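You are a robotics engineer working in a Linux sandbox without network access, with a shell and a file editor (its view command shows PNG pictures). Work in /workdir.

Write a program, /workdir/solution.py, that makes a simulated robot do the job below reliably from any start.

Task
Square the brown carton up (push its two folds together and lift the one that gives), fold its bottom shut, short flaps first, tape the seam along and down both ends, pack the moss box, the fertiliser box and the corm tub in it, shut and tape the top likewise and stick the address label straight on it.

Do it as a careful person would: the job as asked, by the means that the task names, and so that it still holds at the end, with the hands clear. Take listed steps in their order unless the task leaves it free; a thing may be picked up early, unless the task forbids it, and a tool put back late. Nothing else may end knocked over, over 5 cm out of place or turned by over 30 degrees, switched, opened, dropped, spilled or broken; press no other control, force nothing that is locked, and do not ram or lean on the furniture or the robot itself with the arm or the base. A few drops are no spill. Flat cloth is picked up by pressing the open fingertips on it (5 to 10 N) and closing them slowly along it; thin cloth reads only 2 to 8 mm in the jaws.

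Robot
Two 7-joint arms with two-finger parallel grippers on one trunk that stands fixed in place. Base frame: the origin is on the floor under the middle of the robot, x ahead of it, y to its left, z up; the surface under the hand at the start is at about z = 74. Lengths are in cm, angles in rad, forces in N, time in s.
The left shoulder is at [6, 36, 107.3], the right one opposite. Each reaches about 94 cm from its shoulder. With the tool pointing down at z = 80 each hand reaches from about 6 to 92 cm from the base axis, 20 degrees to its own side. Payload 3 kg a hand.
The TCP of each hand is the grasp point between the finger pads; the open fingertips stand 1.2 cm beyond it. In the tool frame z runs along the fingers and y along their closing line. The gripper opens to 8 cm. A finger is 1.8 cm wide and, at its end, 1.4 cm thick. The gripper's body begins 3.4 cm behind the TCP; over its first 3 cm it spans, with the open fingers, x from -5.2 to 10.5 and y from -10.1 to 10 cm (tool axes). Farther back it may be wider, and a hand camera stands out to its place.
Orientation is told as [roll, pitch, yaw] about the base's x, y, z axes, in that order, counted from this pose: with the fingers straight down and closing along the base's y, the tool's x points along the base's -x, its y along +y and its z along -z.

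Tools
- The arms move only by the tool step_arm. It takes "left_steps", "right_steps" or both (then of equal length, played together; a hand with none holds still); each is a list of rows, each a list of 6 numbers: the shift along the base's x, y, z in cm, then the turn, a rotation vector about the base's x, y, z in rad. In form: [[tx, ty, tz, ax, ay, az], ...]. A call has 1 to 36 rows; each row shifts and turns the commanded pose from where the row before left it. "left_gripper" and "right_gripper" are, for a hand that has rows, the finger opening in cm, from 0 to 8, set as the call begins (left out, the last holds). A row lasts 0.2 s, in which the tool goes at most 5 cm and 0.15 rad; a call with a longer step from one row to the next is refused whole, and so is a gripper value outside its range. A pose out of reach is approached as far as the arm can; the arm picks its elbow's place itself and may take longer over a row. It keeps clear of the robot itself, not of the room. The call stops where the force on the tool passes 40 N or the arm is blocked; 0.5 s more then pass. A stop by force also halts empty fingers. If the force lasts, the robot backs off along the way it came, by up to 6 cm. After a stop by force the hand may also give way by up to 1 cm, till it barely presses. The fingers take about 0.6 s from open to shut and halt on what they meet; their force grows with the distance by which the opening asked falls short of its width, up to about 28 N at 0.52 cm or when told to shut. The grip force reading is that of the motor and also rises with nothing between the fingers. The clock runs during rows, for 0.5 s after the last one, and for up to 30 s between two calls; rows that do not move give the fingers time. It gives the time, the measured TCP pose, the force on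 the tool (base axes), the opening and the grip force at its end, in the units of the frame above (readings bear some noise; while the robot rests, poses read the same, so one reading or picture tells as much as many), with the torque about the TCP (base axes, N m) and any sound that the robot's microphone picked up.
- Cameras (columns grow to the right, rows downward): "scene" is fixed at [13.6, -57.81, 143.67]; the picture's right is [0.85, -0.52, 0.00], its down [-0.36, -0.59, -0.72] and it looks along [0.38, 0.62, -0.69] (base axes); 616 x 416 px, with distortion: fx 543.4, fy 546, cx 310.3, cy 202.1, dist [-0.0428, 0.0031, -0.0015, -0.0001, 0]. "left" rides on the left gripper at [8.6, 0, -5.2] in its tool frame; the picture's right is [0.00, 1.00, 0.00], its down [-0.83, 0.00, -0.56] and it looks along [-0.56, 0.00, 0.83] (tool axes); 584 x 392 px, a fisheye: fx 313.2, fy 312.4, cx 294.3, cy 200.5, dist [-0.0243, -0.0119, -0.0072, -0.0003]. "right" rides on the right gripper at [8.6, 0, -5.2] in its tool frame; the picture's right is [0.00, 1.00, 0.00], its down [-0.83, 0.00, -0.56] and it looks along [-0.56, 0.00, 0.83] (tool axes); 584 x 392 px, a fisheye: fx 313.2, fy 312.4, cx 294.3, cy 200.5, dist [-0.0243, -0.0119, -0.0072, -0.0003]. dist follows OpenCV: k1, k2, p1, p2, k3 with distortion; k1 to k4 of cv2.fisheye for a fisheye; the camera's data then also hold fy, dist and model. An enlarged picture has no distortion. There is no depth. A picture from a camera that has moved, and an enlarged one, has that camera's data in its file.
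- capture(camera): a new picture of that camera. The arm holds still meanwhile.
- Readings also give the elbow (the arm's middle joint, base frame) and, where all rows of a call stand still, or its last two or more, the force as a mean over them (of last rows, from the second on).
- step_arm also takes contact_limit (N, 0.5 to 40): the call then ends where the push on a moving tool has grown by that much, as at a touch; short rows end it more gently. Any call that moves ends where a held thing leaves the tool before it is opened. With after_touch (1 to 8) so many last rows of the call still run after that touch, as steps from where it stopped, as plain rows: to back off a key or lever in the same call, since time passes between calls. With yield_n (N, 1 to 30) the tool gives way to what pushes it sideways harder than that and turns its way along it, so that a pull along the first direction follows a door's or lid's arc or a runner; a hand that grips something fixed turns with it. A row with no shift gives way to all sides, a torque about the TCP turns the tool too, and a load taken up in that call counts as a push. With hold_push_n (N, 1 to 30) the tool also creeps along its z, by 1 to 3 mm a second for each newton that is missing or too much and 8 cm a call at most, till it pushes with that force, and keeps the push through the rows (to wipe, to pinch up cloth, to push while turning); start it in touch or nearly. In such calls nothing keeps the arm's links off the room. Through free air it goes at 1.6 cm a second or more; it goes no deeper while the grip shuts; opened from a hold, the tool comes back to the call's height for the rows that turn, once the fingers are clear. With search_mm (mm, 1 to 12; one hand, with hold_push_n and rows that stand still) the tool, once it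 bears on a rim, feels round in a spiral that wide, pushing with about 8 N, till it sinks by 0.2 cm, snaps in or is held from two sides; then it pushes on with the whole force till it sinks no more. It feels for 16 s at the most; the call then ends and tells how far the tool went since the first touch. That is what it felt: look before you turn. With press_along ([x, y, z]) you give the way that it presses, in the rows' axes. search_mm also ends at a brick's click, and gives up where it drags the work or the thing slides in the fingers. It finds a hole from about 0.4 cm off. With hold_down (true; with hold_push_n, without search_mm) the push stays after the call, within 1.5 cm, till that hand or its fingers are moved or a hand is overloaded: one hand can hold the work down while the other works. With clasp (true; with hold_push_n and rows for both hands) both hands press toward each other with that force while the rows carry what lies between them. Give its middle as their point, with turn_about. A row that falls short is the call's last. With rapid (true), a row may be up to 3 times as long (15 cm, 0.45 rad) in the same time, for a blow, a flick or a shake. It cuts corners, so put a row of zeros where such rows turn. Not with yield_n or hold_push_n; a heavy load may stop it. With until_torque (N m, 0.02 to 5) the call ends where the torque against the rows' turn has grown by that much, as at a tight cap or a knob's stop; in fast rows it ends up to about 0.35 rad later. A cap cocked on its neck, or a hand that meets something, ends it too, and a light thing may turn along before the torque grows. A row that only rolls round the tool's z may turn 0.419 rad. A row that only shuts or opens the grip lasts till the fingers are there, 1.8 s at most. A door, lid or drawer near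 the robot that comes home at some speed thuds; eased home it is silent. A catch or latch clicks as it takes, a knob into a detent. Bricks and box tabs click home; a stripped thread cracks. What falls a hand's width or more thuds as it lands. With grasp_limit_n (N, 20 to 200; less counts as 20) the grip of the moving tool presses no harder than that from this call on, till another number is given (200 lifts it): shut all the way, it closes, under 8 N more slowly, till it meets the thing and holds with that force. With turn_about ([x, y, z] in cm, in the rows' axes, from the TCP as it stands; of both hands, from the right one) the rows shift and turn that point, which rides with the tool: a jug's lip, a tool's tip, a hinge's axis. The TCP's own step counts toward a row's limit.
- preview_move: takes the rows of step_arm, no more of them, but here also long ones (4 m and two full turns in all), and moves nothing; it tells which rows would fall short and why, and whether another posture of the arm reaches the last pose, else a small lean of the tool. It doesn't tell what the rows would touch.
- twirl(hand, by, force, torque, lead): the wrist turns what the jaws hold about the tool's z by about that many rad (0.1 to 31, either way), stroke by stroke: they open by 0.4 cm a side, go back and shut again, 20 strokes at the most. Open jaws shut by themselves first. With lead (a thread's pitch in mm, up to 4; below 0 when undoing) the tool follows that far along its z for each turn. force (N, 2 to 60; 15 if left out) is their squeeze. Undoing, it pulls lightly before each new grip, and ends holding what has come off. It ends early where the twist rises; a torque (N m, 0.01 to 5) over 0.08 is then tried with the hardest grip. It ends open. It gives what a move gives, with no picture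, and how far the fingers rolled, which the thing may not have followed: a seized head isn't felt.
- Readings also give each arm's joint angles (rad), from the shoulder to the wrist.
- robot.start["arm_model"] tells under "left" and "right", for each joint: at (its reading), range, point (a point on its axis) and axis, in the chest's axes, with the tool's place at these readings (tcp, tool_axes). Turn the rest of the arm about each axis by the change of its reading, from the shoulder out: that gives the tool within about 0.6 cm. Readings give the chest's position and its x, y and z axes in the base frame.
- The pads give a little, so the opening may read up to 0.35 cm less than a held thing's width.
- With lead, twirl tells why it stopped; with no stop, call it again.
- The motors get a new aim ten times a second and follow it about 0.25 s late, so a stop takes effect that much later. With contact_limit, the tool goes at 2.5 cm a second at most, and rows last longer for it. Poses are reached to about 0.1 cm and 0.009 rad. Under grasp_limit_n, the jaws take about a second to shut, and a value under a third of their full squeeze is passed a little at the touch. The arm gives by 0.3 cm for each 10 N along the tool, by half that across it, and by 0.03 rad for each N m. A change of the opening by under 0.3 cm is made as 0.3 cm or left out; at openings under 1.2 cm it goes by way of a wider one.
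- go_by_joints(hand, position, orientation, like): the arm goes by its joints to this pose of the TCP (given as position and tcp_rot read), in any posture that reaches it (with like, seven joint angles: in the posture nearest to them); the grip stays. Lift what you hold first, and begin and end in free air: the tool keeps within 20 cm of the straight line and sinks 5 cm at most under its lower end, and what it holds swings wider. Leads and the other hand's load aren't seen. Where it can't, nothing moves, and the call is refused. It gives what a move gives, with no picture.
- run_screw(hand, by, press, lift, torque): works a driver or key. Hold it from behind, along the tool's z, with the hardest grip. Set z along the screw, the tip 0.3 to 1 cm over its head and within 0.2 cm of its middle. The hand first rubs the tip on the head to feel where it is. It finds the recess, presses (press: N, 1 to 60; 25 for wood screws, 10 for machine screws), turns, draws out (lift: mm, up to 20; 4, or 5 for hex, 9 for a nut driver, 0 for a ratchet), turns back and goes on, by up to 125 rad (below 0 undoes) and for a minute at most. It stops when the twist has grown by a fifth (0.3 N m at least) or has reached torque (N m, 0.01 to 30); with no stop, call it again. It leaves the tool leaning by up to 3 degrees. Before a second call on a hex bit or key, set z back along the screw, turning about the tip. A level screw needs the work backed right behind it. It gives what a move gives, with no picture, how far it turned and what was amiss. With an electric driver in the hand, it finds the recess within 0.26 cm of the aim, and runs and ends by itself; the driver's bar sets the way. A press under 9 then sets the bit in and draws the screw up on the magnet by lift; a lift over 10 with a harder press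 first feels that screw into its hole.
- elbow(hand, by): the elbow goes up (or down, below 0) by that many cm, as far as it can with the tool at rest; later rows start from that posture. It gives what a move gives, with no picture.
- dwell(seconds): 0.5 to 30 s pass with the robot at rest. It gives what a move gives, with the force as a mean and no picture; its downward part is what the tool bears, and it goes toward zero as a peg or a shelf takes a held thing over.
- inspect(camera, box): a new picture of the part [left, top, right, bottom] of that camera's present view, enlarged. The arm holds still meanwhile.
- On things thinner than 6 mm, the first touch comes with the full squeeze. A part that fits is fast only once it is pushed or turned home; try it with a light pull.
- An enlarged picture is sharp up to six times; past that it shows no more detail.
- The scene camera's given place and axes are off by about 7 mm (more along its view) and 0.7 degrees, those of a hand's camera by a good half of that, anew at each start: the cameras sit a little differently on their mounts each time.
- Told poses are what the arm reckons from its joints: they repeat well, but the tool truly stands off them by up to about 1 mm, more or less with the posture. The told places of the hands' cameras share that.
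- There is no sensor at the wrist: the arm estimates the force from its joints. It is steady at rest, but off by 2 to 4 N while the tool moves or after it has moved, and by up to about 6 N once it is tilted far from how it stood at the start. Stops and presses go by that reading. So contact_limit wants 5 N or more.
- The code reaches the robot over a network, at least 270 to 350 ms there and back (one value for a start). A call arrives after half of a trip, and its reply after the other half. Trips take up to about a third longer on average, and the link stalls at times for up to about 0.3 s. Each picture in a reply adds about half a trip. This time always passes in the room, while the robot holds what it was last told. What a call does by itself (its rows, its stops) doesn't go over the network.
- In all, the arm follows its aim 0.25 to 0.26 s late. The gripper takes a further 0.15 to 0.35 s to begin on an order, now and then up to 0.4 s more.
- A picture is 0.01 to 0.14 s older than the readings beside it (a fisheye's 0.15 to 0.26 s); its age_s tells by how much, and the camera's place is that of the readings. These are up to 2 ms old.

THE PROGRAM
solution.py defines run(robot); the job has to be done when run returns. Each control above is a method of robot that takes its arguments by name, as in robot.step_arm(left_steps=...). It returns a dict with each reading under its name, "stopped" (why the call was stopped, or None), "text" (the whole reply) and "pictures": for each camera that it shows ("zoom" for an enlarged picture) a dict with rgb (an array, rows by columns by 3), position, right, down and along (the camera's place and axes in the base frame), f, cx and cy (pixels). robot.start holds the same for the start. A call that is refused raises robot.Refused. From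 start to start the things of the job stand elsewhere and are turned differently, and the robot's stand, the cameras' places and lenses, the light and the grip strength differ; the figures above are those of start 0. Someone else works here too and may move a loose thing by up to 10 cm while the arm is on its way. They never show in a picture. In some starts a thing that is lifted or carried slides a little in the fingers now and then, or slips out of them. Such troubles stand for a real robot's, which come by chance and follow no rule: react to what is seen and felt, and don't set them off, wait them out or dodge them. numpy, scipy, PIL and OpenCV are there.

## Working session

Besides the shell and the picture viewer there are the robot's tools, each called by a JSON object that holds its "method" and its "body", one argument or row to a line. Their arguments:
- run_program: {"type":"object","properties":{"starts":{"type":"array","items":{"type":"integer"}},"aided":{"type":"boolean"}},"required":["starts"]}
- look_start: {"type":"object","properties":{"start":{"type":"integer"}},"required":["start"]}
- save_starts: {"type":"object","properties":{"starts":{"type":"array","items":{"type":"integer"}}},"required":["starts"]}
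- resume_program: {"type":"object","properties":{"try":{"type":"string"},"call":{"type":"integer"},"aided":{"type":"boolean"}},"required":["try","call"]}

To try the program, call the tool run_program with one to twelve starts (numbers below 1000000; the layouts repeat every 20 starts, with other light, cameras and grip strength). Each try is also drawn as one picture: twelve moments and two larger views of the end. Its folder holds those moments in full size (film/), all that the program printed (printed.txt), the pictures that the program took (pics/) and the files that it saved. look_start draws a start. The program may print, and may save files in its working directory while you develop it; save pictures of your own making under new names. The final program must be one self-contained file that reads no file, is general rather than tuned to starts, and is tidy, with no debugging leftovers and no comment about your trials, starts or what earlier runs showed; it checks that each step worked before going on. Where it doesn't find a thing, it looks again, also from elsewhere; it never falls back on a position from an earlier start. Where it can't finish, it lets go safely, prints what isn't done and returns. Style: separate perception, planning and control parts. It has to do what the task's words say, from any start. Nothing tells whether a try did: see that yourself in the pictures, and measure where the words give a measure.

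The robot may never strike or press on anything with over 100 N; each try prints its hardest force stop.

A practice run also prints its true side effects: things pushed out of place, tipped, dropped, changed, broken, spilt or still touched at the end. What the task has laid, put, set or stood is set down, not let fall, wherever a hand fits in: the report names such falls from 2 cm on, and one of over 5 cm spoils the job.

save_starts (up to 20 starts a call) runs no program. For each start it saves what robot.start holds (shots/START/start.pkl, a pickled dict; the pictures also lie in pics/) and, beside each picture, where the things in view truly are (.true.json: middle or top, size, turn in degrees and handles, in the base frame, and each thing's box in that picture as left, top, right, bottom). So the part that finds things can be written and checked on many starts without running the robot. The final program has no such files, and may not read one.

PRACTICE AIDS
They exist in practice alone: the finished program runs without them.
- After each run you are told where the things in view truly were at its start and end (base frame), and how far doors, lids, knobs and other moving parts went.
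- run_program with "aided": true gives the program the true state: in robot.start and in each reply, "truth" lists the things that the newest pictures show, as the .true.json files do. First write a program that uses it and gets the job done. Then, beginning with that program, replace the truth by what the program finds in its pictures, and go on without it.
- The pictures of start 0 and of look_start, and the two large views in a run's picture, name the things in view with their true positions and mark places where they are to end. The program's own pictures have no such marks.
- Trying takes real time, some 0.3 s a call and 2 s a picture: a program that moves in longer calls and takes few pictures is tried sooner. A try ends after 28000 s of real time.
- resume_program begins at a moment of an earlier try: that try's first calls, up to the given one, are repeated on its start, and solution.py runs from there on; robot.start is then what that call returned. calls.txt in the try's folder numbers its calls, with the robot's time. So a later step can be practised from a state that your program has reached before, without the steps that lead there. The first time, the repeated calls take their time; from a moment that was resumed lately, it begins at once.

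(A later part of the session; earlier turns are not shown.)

```bash
cd /workdir && wc -l src/*.py dev/*.py && cat src/10_geometry.py src/20_cameras.py
```

```text
   147 src/10_geometry.py
   182 src/20_cameras.py
   423 src/22_things.py
   241 src/30_arms.py
   225 src/32_strokes.py
   281 src/34_layout.py
   161 src/40_hands.py
   490 src/44_job.py
   117 dev/base.py
    32 dev/body.py
    50 dev/cam.py
    23 dev/e1.py
    24 dev/e2.py
    27 dev/e3.py
    30 dev/e4.py
    94 dev/fake.py
    82 dev/g.py
    47 dev/kin.py
    74 dev/lib.py
    57 dev/off.py
   227 dev/p1.py
    84 dev/plan.py
    15 dev/r1.py
    36 dev/r2.py
    43 dev/s1.py
    57 dev/s2.py
     1 dev/start16.py
    18 dev/t1.py
   127 dev/tail.py
    14 dev/tile.py
  3429 total
"""Make up a carton, pack it, tape it shut and label it with a two-armed robot.

The file has four parts: geometry, perception, planning and control.
Lengths are in cm and angles in degrees unless a name says otherwise.
A pose is a pair (position, rotation matrix) in the base frame.
"""
import math
from dataclasses import dataclass, field, replace
from functools import partial

import cv2
import numpy as np
from scipy.optimize import least_squares
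from scipy.spatial.transform import Rotation

# ======================================================================================
# Geometry
# ======================================================================================

X, Y, Z = np.eye(3)
TABLE = 74.0
HANDS = ("left", "right")
TOOL_DOWN = np.diag([-1.0, 1.0, -1.0])
LENS = np.array([8.6, 0.0, -5.2])
LENS_AXES = np.array([[0.0, -0.8272, -0.562], [1.0, 0.0, 0.0], [0.0, -0.562, 0.8272]])


class Trouble(Exception):
    """A step could not be done as planned."""


class NoWay(Trouble):
    """No safe way to a pose was found; nothing has moved."""


def vec(*values):
    return np.array(values, float)


def unit(v):
    return np.asarray(v, float) / np.linalg.norm(v)


def sin(degrees):
    return math.sin(math.radians(degrees))


def cos(degrees):
    return math.cos(math.radians(degrees))


def wrap(degrees, period=360.0):
    return (degrees + period / 2) % period - period / 2


def heading(degrees):
    return vec(cos(degrees), sin(degrees), 0.0)


def across(direction):
    """The level direction a quarter turn to the left of the given one."""
    return vec(-direction[1], direction[0], 0.0)


def rotation(axis, degrees):
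    return Rotation.from_rotvec(unit(axis) * math.radians(degrees)).as_matrix()


def yawed(degrees):
    c, s = cos(degrees), sin(degrees)
    return np.array([[c, -s, 0.0], [s, c, 0.0], [0.0, 0.0, 1.0]])


def turn_between(first, second):
    """Rotation vector (rad) that takes the first orientation to the second."""
    return Rotation.from_matrix(second @ first.T).as_rotvec()


def squared_up(matrix):
    u, _, vt = np.linalg.svd(matrix)
    return u @ vt


def axes_zx(z, x):
    z = unit(z)
    x = unit(x - z * (z @ x))
    return np.column_stack([x, np.cross(z, x), z])


def axes_zy(z, y):
    z = unit(z)
    y = unit(y - z * (z @ y))
    return np.column_stack([np.cross(y, z), y, z])


def shifted(pose, by):
    return pose[0] + by, pose[1]


def backed(pose, distance):
    """The pose drawn back along its fingers."""
    return pose[0] - distance * pose[1][:, 2], pose[1]


def other(hand):
    return "right" if hand == "left" else "left"


CORNERS = np.array([[i, j, k] for i in (-1, 1) for j in (-1, 1) for k in (-1, 1)], float)


@dataclass
class Box:
    centre: np.ndarray
    axes: np.ndarray
    half: np.ndarray

    def corners(self):
        return self.centre + (CORNERS * self.half) @ self.axes.T

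    def widened(self, by=0.7):
        return Box(self.centre, self.axes, self.half + [by, by, 0])


def upright_box(x, y, yaw, length, width, height, floor=TABLE):
    return Box(vec(x, y, floor + height / 2), yawed(yaw), vec(length, width, height) / 2)


def gap_to_boxes(balls, boxes):
    """Least distance from balls (..., n, 4) to any of the boxes, for each set of n balls."""
    least = np.full(balls.shape[:-2], 99.0)
    for box in boxes:
        over = np.abs((balls[..., :3] - box.centre) @ box.axes) - box.half
        distance = np.linalg.norm(np.maximum(over, 0), axis=-1) + np.minimum(over.max(axis=-1), 0)
        least = np.minimum(least, (distance - balls[..., 3]).min(axis=-1))
    return least


def gap_between(first, second):
    distance = np.linalg.norm(first[:, None, :3] - second[None, :, :3], axis=2)
    return float((distance - first[:, None, 3] - second[None, :, 3]).min())


def row_of_balls(start, end, radius, count):
    return [np.r_[p, radius] for p in np.linspace(np.asarray(start, float), np.asarray(end, float), count)]


# ======================================================================================
# Perception: cameras and colours
# ======================================================================================

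@dataclass
class Shot:
    """A picture from a hand's fisheye, the tool's pose and opening, and the outline of the other arm."""
    hand: str
    picture: dict
    tool: tuple
    opening: float
    partner: np.ndarray

    def camera(self, mount):
        """Place and axes of the lens; mount is its error (shift, rotation vector) in the tool's axes."""
        told = squared_up(np.column_stack([self.picture[key] for key in ("right", "down", "along")]))
        turn = Rotation.from_rotvec(self.tool[1] @ mount[3:]).as_matrix()
        return self.picture["position"] + self.tool[1] @ mount[:3], turn @ told

    def _bend(self, angle):
        k, square = self.picture["dist"], angle * angle
        return 1 + square * (k[0] + square * (k[1] + square * (k[2] + square * k[3])))

    def pixels(self, rays):
        """Pixels of directions given in the camera's axes."""
        radius = np.hypot(rays[..., 0], rays[..., 1]) + 1e-9
        angle = np.minimum(np.arctan2(radius, rays[..., 2]), 1.25)
        scale, picture = angle * self._bend(angle) / radius, self.picture
        return np.stack([picture["f"] * rays[..., 0] * scale + picture["cx"],
                         picture["fy"] * rays[..., 1] * scale + picture["cy"]], -1)

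    def rays(self, pixels):
        picture = self.picture
        a, b = (pixels[..., 0] - picture["cx"]) / picture["f"], (pixels[..., 1] - picture["cy"]) / picture["fy"]
        angle = radius = np.hypot(a, b) + 1e-9
        for _ in range(10):
            angle = radius / self._bend(np.minimum(angle, 1.25))
        return np.stack([a / radius * np.sin(angle), b / radius * np.sin(angle), np.cos(angle)], -1)

    def unhidden(self):
        """Mask of the pixels that show neither the robot nor the dark rim of the lens."""
        rows, columns = self.picture["rgb"].shape[:2]
        rays = self.rays(np.stack(np.meshgrid(np.arange(columns), np.arange(rows)), -1).astype(float))
        place, axes = self.camera(np.zeros(6))
        along_tool = rays @ axes.T @ self.tool[1]
        free = (rays[..., 2] > 0.58) & (along_tool[..., 2] > -0.21 * along_tool[..., 0])
        own = placed(finger_balls(self.opening) + [0, 0, 0, 0.7], self.tool)
        for ball in np.vstack([own, self.partner + [0, 0, 0, 0.8]]):
            towards = (ball[:3] - place) @ axes
            distance = np.linalg.norm(towards)
            if distance > ball[3]:
                free &= rays @ towards < math.sqrt(distance ** 2 - ball[3] ** 2)
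        return free


def matched_rays(shots):
    """(first shot, second shot, rays in the first, rays in the second) for the features they share."""
    finder, matcher = cv2.SIFT_create(contrastThreshold=0.015), cv2.BFMatcher()
    features = []
    for shot in shots:
        grey = cv2.cvtColor(shot.picture["rgb"], cv2.COLOR_RGB2GRAY)
        grey = cv2.normalize(grey, None, 0, 255, cv2.NORM_MINMAX)
        points, words = finder.detectAndCompute(grey, shot.unhidden().astype(np.uint8))
        features.append((shot.rays(np.array([p.pt for p in points]).reshape(-1, 2) - 0.25), words))
    pairs = []
    for i, (rays_i, words_i) in enumerate(features):
        for j, (rays_j, words_j) in enumerate(features[:i]):
            if min(len(rays_i), len(rays_j)) > 10:
                good = [a for a, b in matcher.knnMatch(words_i, words_j, k=2) if a.distance < 0.75 * b.distance]
                pairs.append((i, j, rays_i[[m.queryIdx for m in good]], rays_j[[m.trainIdx for m in good]]))
    return pairs


def find_mounts(shots):
    """How each hand's camera truly sits, from the demand that matched rays meet."""
    def misses(mounts, pairs):
        cameras = [shot.camera(mounts.reshape(2, 6)[HANDS.index(shot.hand)]) for shot in shots]
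        result = []
        for i, j, rays_i, rays_j in pairs:
            base = unit(cameras[j][0] - cameras[i][0])
            a, b = rays_i @ cameras[i][1].T, rays_j @ cameras[j][1].T
            normal_a, normal_b = np.cross(base, a), np.cross(base, b)
            spread = np.sqrt((normal_a ** 2).sum(1) + (normal_b ** 2).sum(1))
            result.append(313 * (normal_a * b).sum(1) / spread)
        return result

    usual = np.tile([0.3, 0.3, 0.3, 0.007, 0.007, 0.007], 2)
    mounts, pairs = np.zeros(12), matched_rays(shots)
    for gate in (12.0, 2.5):
        pairs = [(i, j, a[np.abs(miss) < gate], b[np.abs(miss) < gate])
                 for (i, j, a, b), miss in zip(pairs, misses(mounts, pairs))]
        weights = [min(1.0, math.sqrt(6 / max(len(a), 1))) for _, _, a, _ in pairs]

        def residuals(guess):
            softened = [w * miss / (1 + miss ** 2) ** 0.3 for w, miss in zip(weights, misses(guess, pairs))]
            return np.concatenate(softened + [guess / usual])

        mounts = least_squares(residuals, mounts, x_scale=usual).x
    return dict(zip(HANDS, mounts.reshape(2, 6)))


def tints(rgb):
    """Warmth (grey to orange), redness (green to pink) and log brightness of each pixel."""
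    r, g, b = np.moveaxis(np.log(cv2.GaussianBlur(rgb.astype(np.float32), (0, 0), 0.7) + 6), -1, 0)
    return np.dstack([0.55 * (r - g) - 0.835 * (b - g), 0.835 * (r - g) + 0.55 * (b - g), (r + g + b) / 3])


def between(value, low, high, soft):
    return np.minimum(value - low, high - value) / soft


# How surely a pixel shows each material (1 yes, -1 no), from its tints relative to the table's.
COLOURS = {
    "table": lambda w, r, light: [between(w, -0.075, 0.125, 0.03), between(r, -0.07, 0.06, 0.03), (light + 1) / 0.1],
    "card": lambda w, r, light: [(w - 0.14) / 0.08, between(r, -0.22, 0.1, 0.05)],
    "tape": lambda w, r, light: [(w - 0.42) / 0.08, between(r, -0.22, 0.1, 0.05)],
    "paper": lambda w, r, light: [(-0.075 - w) / 0.03, between(r, -0.12, 0.12, 0.03), (light + 0.4) / 0.1],
    "bright": lambda w, r, light: [(0.1 - w) / 0.05, between(r, -0.12, 0.12, 0.03), (light + 0.25) / 0.3],
    "dark": lambda w, r, light: [(-0.1 - w) / 0.06, between(r, -0.2, 0.12, 0.05), (-0.45 - light) / 0.2],
    "green": lambda w, r, light: [(-0.24 - r) / 0.2, between(w, -0.45, 0.33, 0.1)],
    "yellow": lambda w, r, light: [(w - 0.38) / 0.3, (-0.17 - r) / 0.12, (w + 0.8 * r - 0.1) / 0.1],
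    "purple": lambda w, r, light: [(-0.25 - w) / 0.2, (r - 0.3) / 0.25],
}


def table_tints(shots):
    """The commonest tint in the middle of the bench, as this camera shows it."""
    samples = []
    for shot in shots:
        place, axes = shot.camera(np.zeros(6))
        bench = np.stack(np.meshgrid(np.arange(35.0, 75), np.arange(-60.0, 25), TABLE), -1).reshape(-1, 3)
        u, v = shot.pixels((bench - place) @ axes).round().astype(int).T
        free = shot.unhidden()
        inside = (u >= 0) & (u < free.shape[1]) & (v >= 0) & (v < free.shape[0])
        u, v = u[inside], v[inside]
        samples.append(tints(shot.picture["rgb"])[v, u][free[v, u]])
    samples = np.vstack(samples)
    counts, edges = np.histogram(samples[:, 0], bins=150, range=(-0.5, 1.0))
    peak = edges[np.convolve(counts, np.ones(17), "same").argmax()]
    return np.median(samples[np.abs(samples[:, 0] - peak) < 0.09], axis=0)


class View:
    """A shot with its camera truly placed and its colours taken relative to the table."""

    def __init__(self, shot, mount, table):
        self.shot = shot
        self.place, self.axes = shot.camera(mount)
        self.tints = tints(shot.picture["rgb"]) - table.astype(np.float32)
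        self.free = shot.unhidden().astype(np.float32)
        plain = (np.abs(self.tints[..., :2] - [0.02, 0]) < [0.08, 0.05]).all(axis=2) & (self.free > 0)
        if plain.mean() > 0.03:
            self.tints[..., 2] -= np.median(self.tints[..., 2][plain])

    def sample(self, image, points):
        """The image's values where a grid of points appears; 0 outside the picture."""
        pixels = self.shot.pixels((points - self.place) @ self.axes).astype(np.float32)
        return cv2.remap(image, pixels[..., 0], pixels[..., 1], cv2.INTER_LINEAR)

    def evidence(self, colour):
        tests = COLOURS[colour](*np.moveaxis(self.tints, -1, 0))
        return np.clip(np.minimum.reduce(tests), -1, 1).astype(np.float32) * self.free

    def hide(self, boxes):
        """Leaves out the pixels in which these boxes are seen."""
        for box in boxes:
            corners = box.corners()
            rays = (np.vstack([corners, *[(corners + corner) / 2 for corner in corners]]) - self.place) @ self.axes
            if rays[:, 2].min() > 0:
                cv2.fillConvexPoly(self.free, cv2.convexHull(self.shot.pixels(rays).astype(np.int32)), 0)


def colour_map(views, colour, points):
    """Mean evidence for a colour at a grid of points, over the views that show them."""
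    total = sum(view.sample(view.evidence(colour), points) for view in views)
    return total / (sum(view.sample(view.free, points) for view in views) + 0.2)


def level_grid(xs, ys, z):
    return np.stack(np.broadcast_arrays(xs[:, None], ys[None, :], z), -1)
```

```bash
cd /workdir && cat src/22_things.py
```

```text
# ======================================================================================
# Perception: the things
# ======================================================================================

class Window:
    """An undistorted close-up of one view round a point, in which outlines are tried against a colour."""

    def __init__(self, view, colour, centre, reach, cell):
        self.place, self.cell = view.place, cell
        self.axes = axes_zy(centre - view.place, view.axes[:, 1])
        self.focal = np.linalg.norm(centre - view.place) / cell
        self.half = int(reach / cell)
        offsets = np.arange(-self.half, self.half + 1) / self.focal
        points = self.place + level_grid(offsets, offsets, 1.0).transpose(1, 0, 2) @ self.axes.T
        self.evidence = view.sample(view.evidence(colour), points)
        self.free = view.sample(view.free, points)

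    def draw(self, solids):
        mask = np.zeros(self.evidence.shape, np.uint8)
        for corners in solids:
            rays = (corners - self.place) @ self.axes
            pixels = rays[:, :2] / np.maximum(rays[:, 2:], 1.0) * self.focal + self.half
            cv2.fillConvexPoly(mask, cv2.convexHull((pixels * 16).astype(np.int32)), 1, shift=4)
        return mask

    def score(self, solids):
        mask = self.draw(solids)
        return cv2.mean(self.evidence, mask)[0] * cv2.countNonZero(mask) * self.cell ** 2

    def tally(self, solids):
        """Seen and rightly coloured area inside the outline, and the same for a band round it."""
        mask = self.draw(solids)
        band = cv2.dilate(mask, np.ones((3, 3), np.uint8), iterations=int(1.0 / self.cell)) > mask
        return vec(*[(layer * region).sum() for region in (mask, band) for layer in (self.free, self.evidence > 0)],
                   mask.sum())


def climb(score, start, steps, rounds):
    """Pattern search for the highest score; the steps are halved so many times."""
    def explore(point, value, size):
        for change in np.diag(size)[size > 0]:
            for trial in (point + change, point - change):
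                result = score(trial)
                if result > value:
                    point, value = trial, result
                    break
        return point, value

    best, top = np.array(start, float), score(np.array(start, float))
    for size in [np.array(steps, float) / 2 ** k for k in range(rounds)]:
        point, value = explore(best, top, size)
        while value > top + 1e-3:
            best, top, leap = point, value, 2 * point - best
            point, value = explore(leap, score(leap), size)
            if value <= top + 1e-3:
                point, value = explore(best, top, size)
    return best, top


def fit_outline(views, colour, guesses, reach, cover=0.7, whole=0.4):
    """The thing, adjusted from the best guess so that its outline matches the colour; None if none does."""
    def windows(thing, cell):
        centre = np.vstack(thing.solids()).mean(axis=0)
        return [Window(view, colour, centre, reach, cell) for view in views]

    def refine(thing, frames, scale, rounds):
        def score(values):
            solids = thing.moved(values).solids()
            return sum(frame.score(solids) for frame in frames)
        values, top = climb(score, thing.values(), scale * thing.steps(), rounds)
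        return top, thing.moved(values)

    if not views:
        return None
    rough = [refine(guess, windows(guess, reach / 60), 1.0, 2) for guess in guesses]
    thing = max(rough, key=lambda result: result[0])[1]
    frames = windows(thing, reach / 220)
    thing = refine(thing, frames, 0.5, 5)[1]
    seen, right, band, spilt, area = sum(frame.tally(thing.solids()) for frame in frames)
    return thing if seen > whole * area and right > cover * seen and spilt < 0.3 * band else None


def colour_spots(views, colour, z, size, near=None, within=40.0, count=2):
    """Middles (x, y) of the strongest patches of a colour at that height."""
    near = vec(55.0, -10.0) if near is None else near[:2]
    offsets = np.arange(-within - size, within + size, 0.5)
    xs, ys = near[0] + offsets, near[1] + offsets
    strength = cv2.GaussianBlur(colour_map(views, colour, level_grid(xs, ys, z)), (0, 0), size / 1.5)
    strength[np.maximum.outer(np.abs(offsets), np.abs(offsets)) > within] = -9
    spots = []
    for _ in range(count):
        i, j = np.unravel_index(strength.argmax(), strength.shape)
        if strength[i, j] > -0.5:
            spots.append((xs[i], ys[j]))
        strength[np.hypot.outer(xs - xs[i], ys - ys[j]) < 1.5 * size] = -9
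    return spots


def disc(centre, radius, axes=np.eye(3)):
    angles = np.arange(24) * math.pi / 12
    return centre + radius * np.c_[np.cos(angles), np.sin(angles)] @ axes[:, :2].T


@dataclass
class Thing:
    """Something that rests on the table at (x, y) with its first axis heading along yaw."""
    x: float
    y: float
    yaw: float

    @property
    def along(self):
        return heading(self.yaw)

    @property
    def side(self):
        return heading(self.yaw + 90)

    def at(self, along, side, z):
        return vec(self.x, self.y, z) + along * self.along + side * self.side

    def values(self):
        return vec(self.x, self.y, self.yaw)

    def steps(self):
        return vec(1.0, 1.0, 6.0)

    def moved(self, values):
        return replace(self, x=values[0], y=values[1], yaw=values[2])

    def near(self, thing, distance, angle):
        return math.hypot(self.x - thing.x, self.y - thing.y) < distance and abs(wrap(self.yaw - thing.yaw)) < angle

    def solids(self):
        """Convex sets of points whose outline has the thing's colour."""
        return [box.corners() for box in self.boxes()]

    def boxes(self):
        raise NotImplementedError


class FlatCarton(Thing):
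    """The collapsed carton; its first axis runs from the left fold to the right one."""
    LENGTH, WIDTH = 33.2, 22.1

    def boxes(self):
        return [upright_box(self.x, self.y, self.yaw, self.LENGTH, self.WIDTH, 0.9)]


OPEN, SHUT = (0, 0, 0, 0), (90, 90, 90, 90)


@dataclass
class Carton(Thing):
    """The opened carton, its first axis along the long walls.

    It lies on a long wall, stands on its flaps or stands on its shut end. For each end (the upper
    or near one first) it has the angles of the left, right, near and far flap: 0 is open, 90 shut.
    """
    stance: str = "lying"
    flaps: tuple = (OPEN, OPEN)
    skew: float = 0.0
    LONG, SHORT, HIGH, FLAP = 10.35, 6.85, 4.55, 6.5
    MIDDLE = {"lying": 80.85, "on flaps": 85.1, "upright": 78.7}

    @property
    def middle(self):
        return self.at(0, 0, self.MIDDLE[self.stance])

    def values(self):
        return vec(self.x, self.y, self.yaw, self.skew, *self.flaps[0])

    def steps(self):
        return vec(1.0, 1.0, 5.0, 4.0 * (self.stance != "upright"), *[12.0 * (a < 85) for a in self.flaps[0]])

    def moved(self, values):
        return replace(super().moved(values), skew=values[3], flaps=(tuple(values[4:]), self.flaps[1]))

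    def _panels(self):
        """The body's corners, then each open flap's, as (along, across, towards the first end)."""
        panels = [CORNERS * [self.LONG, self.SHORT, self.HIGH]]
        for end, angles in zip((1, -1), self.flaps):
            for (axis, sign), angle in zip(((0, -1), (0, 1), (1, -1), (1, 1)), angles):
                if angle < 85:
                    out, width = (self.LONG, self.SHORT - 0.5) if axis == 0 else (self.SHORT, self.LONG - 0.3)
                    hinge = self.HIGH - 0.35 * (axis == 0)
                    panel = np.array([[sign * (out - r * sin(angle)), w, end * (hinge + r * cos(angle))]
                                      for r in (0, self.FLAP) for w in (-width, width)])
                    panels.append(panel[:, [axis, 1 - axis, 2]])
        return panels

    def solids(self):
        second, third = (Z, -self.side) if self.stance == "lying" else (self.side, Z)
        axes = np.array([self.along, cos(self.skew) * second + sin(self.skew) * self.along, third])
        return [self.middle + panel @ axes for panel in self._panels()]

    def boxes(self):
        frame, boxes = yawed(self.yaw), []
        for corners in self.solids():
            local = corners @ frame
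            low, high = local.min(axis=0), local.max(axis=0)
            boxes.append(Box(frame @ (low + high) / 2, frame, (high - low) / 2))
        return boxes


class Gun(Thing):
    """The tape gun lying on its side, its first axis from the handle to the nose."""
    HUB = (3.72, 0.92)

    def solids(self):
        handle = upright_box(*self.at(-8.7, -1.72, 0)[:2], self.yaw, 12.4, 2.1, 2.9, floor=75.45)
        return [handle.corners(), disc(self.at(*self.HUB, 79.4), 3.65)]

    def boxes(self):
        parts = [(-8.7, -1.7, 12.8, 2.2, 4.5), (*self.HUB, 10.8, 4.6, 5.6), (*self.HUB, 4.6, 10.8, 5.6),
                 (*self.HUB, 8.4, 8.4, 5.8), (11.5, -4.0, 8.2, 4.4, 5.5)]
        return [upright_box(*self.at(u, v, 0)[:2], self.yaw, *size) for u, v, *size in parts]


class Feeder(Thing):
    """The label feeder, its first axis from the peel bar to the back."""

    def solids(self):
        return [self.boxes()[0].corners()]

    def boxes(self):
        label = self.label()
        return [upright_box(self.x, self.y, self.yaw, 11.8, 12.0, 7.5),
                upright_box(label.x, label.y, self.yaw, Label.LENGTH, Label.WIDTH, 7.5)]

    def label(self):
        """Where it offers its label."""
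        return Label(*self.at(-3.95, 0, 0)[:2], self.yaw)


@dataclass
class Label(Thing):
    """The flat label, its first axis along its length."""
    z: float = 81.5
    LENGTH, WIDTH = 8.6, 5.6

    def boxes(self):
        return [upright_box(self.x, self.y, self.yaw, self.LENGTH, self.WIDTH, 0.0, floor=self.z)]


@dataclass
class Article(Thing):
    """One of the goods; size is its length, width and height as it rests on the given floor."""
    name: str = ""
    size: tuple = ()
    floor: float = TABLE

    @property
    def top(self):
        return self.floor + self.size[2]

    @property
    def round(self):
        return self.name == "corm tub" and self.size[2] > self.size[0]

    def steps(self):
        return vec(0.6, 0.6, 0.0 if self.round else 10.0)

    def boxes(self):
        return [upright_box(self.x, self.y, self.yaw, *self.size, floor=self.floor)]

    def solids(self):
        if self.name != "corm tub":
            return super().solids()
        if self.round:
            return [np.vstack([disc(self.at(0, 0, self.top - d), 2.55) for d in (0, 1.1)])]
        axes = np.column_stack([self.side, Z])
        return [np.vstack([disc(self.at(2.6 - d, 0, self.floor + 2.55), 2.55, axes) for d in (0, 1.1)])]


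# Colour and the ways of resting (the usual one first) of the goods, in the order of packing.
GOODS = {
    "moss box": ("green", [(9.5, 4.5, 4.0), (9.5, 4.0, 4.5), (4.5, 4.0, 9.5)]),
    "fertiliser box": ("yellow", [(7.0, 4.0, 3.0), (7.0, 3.0, 4.0), (4.0, 3.0, 7.0)]),
    "corm tub": ("purple", [(5.1, 5.1, 5.15), (5.15, 5.1, 5.1)]),
}


def best_views(views, point, count=3):
    """The views that show the point most centrally and from nearest by."""
    def badness(view):
        ray = (point - view.place) @ view.axes
        around = point + 4 * level_grid(vec(-1, 0, 1), vec(-1, 0, 1), 0.0)
        return np.linalg.norm(ray) ** 2 / max(ray[2], 1.0) + 60 * (1 - view.sample(view.free, around).mean())
    return sorted(views, key=badness)[:count]


def find_thing(views, colour, z, size, guesses_at, reach, cover=0.7, **where):
    """Tries the guesses at each patch of the colour in turn."""
    for x, y in colour_spots(views, colour, z, size, **where):
        found = fit_outline(best_views(views, vec(x, y, z)), colour, guesses_at(x, y), reach, cover)
        if found:
            return found
    return None


def find_flat_carton(views):
    flat = find_thing(views, "card", TABLE + 0.7, 16, lambda x, y: [
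        FlatCarton(x, y, yaw) for yaw in range(-150, 0, 45)], 28, within=25.0)
    return flat and replace(flat, yaw=wrap(flat.yaw + 80, 180) - 80)


def find_gun(views, near=None):
    """The roll with its green hub marks the gun; the handle then gives its heading."""
    where = dict(near=vec(58, -45), within=25.0) if near is None else dict(near=near.at(*Gun.HUB, 0), within=16.0)
    for x, y in colour_spots(views, "green", 79.4, 6, count=4, **where):
        if colour_map(views, "card", disc(vec(x, y, 79.2), 4.7)[None]).mean() > -0.2:
            guesses = [Gun(*Gun(x, y, yaw).at(*-vec(*Gun.HUB), 0)[:2], yaw) for yaw in range(-180, 180, 15)]
            found = fit_outline(best_views(views, vec(x - 5, y, 78)), "green", guesses, 20)
            if found:
                return replace(found, yaw=wrap(found.yaw))
    return None


def find_feeder(views):
    feeder = find_thing(views, "dark", TABLE + 5, 10, lambda x, y: [Feeder(x, y, yaw) for yaw in (-15, 15)], 14,
                        cover=0.55, near=vec(65, 12), within=20.0, count=3)
    return feeder and replace(feeder, yaw=wrap(feeder.yaw, 90))


def find_article(views, name, floor=TABLE, any_way=False, **where):
    colour, sizes = GOODS[name]

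    def guesses(x, y):
        ways = [Article(x, y, 0.0, name, size, floor) for size in (sizes if any_way else sizes[:1])]
        return [replace(way, yaw=yaw) for way in ways
                for yaw in ([0] if way.round else range(0, 360 if name == "corm tub" else 180, 45))]
    return find_thing(views, colour, floor + sizes[0][2] - 0.7, 4, guesses, 9, count=4, **where)


def find_carton(views, guesses):
    return fit_outline(views, "card", guesses, 27)


def find_label(views, guess):
    return fit_outline(views, "bright", [guess], 8, cover=0.55)


def coloured_share(views, colour, points):
    """The share of a grid of points at which the views show the colour."""
    return float((colour_map(views, colour, points) > 0).mean())


def patch(centre, first, second):
    """A grid of points that reaches from the centre by the two vectors, either way."""
    steps = np.linspace(-1, 1, 21)
    return centre + steps[:, None, None] * first + steps[None, :, None] * second


@dataclass
class Bench:
    """The table's outline and what stands round the work place."""
    outline: np.ndarray
    surroundings: list

    def inside(self, points):
        """How far points (..., 2 or 3) lie within the table's edge."""
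        edges = np.roll(self.outline, -1, axis=0) - self.outline
        inward = np.c_[-edges[:, 1], edges[:, 0]] / np.linalg.norm(edges, axis=1)[:, None]
        return (points[..., :2] @ inward.T - (self.outline * inward).sum(axis=1)).min(axis=-1)


def find_bench(views, gun, feeder):
    """Maps the bare table, the foot of the leaflet behind the work place and the things right of the gun."""
    xs, ys = np.arange(15.0, 100, 0.5), np.arange(-85.0, 50, 0.5)
    grid = level_grid(xs, ys, TABLE)
    votes = sum((view.sample(view.evidence("table"), grid) > 0).astype(int) for view in views)
    bare = (votes >= 2) | (colour_map(views, "table", grid) > -0.2) & (votes > 0)
    bare = cv2.morphologyEx(bare.astype(np.uint8), cv2.MORPH_OPEN, np.ones((5, 5), np.uint8))
    _, labels, stats, _ = cv2.connectedComponentsWithStats(bare)
    large = np.flatnonzero(stats[1:, cv2.CC_STAT_AREA] > 0.05 * stats[1:, cv2.CC_STAT_AREA].max()) + 1
    outline = cv2.convexHull(grid[np.isin(labels, large)][:, :2].astype(np.float32))[:, 0].astype(float)

    paper = cv2.blur(colour_map(views, "paper", grid), (3, 3)) > 0
    paper[xs < gun.x + 8] = False
    columns = np.flatnonzero((ys > gun.y + 15) & (ys < feeder.y - 12) & paper.any(axis=0))
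    if len(columns) < 20:
        return None
    foot_x, foot_y = xs[paper[:, columns].argmax(axis=0)] - 0.5, ys[columns]
    foot = max((Thing(x, foot_y.mean(), yaw) for yaw in np.arange(-20.0, 21) for x in np.unique(foot_x)),
               key=lambda line: (np.abs((np.c_[foot_x - line.x, foot_y - line.y] @ line.along[:2])) < 0.7).sum())
    lean = yawed(foot.yaw) @ rotation(Y, 36)
    leaflet = Box(foot.at(0, 0, TABLE) + lean @ vec(15, 0, 16.5), lean, vec(15, 90, 16.5))

    gun_side = min(box.corners()[:, 1].min() for box in gun.boxes())
    strip = (np.abs(grid[..., 0] - gun.x + 6) < 12) & (grid[..., 1] < min(gun_side - 1, gun.y - 11))
    taken = np.sort(grid[strip & (votes == 0) & (Bench(outline, []).inside(grid) > 2)][:, 1])
    edge = max(taken[-10] if len(taken) > 10 else -99, gun.y - 15)
    return Bench(outline, [leaflet, upright_box(gun.x, edge - 30, 0, 120, 60, 19)])


@dataclass
class World:
    """What is known to be on the bench; what is held or packed is left out."""
    bench: Bench
    gun: Gun
    feeder: Feeder
    carton: Thing
    goods: dict

    def fixed_boxes(self):
        return self.bench.surroundings + self.feeder.boxes()

    def boxes(self, without=None):
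        things = [self.gun, self.carton, *self.goods.values()]
        return self.fixed_boxes() + [box for thing in things if thing and thing is not without for box in thing.boxes()]


def find_world(views):
    """Everything that the job needs."""
    gun, feeder = find_gun(views), find_feeder(views)
    goods = {name: find_article(views, name, near=vec(45, 10), within=25.0) for name in GOODS}
    found = {"tape gun": gun, "label feeder": feeder, "carton": find_flat_carton(views), **goods,
             "bench": gun and feeder and find_bench(views, gun, feeder)}
    for name, thing in found.items():
        if thing is None:
            raise Trouble("the %s was not found" % name)
    return World(found["bench"], gun, feeder, found["carton"], goods)
```

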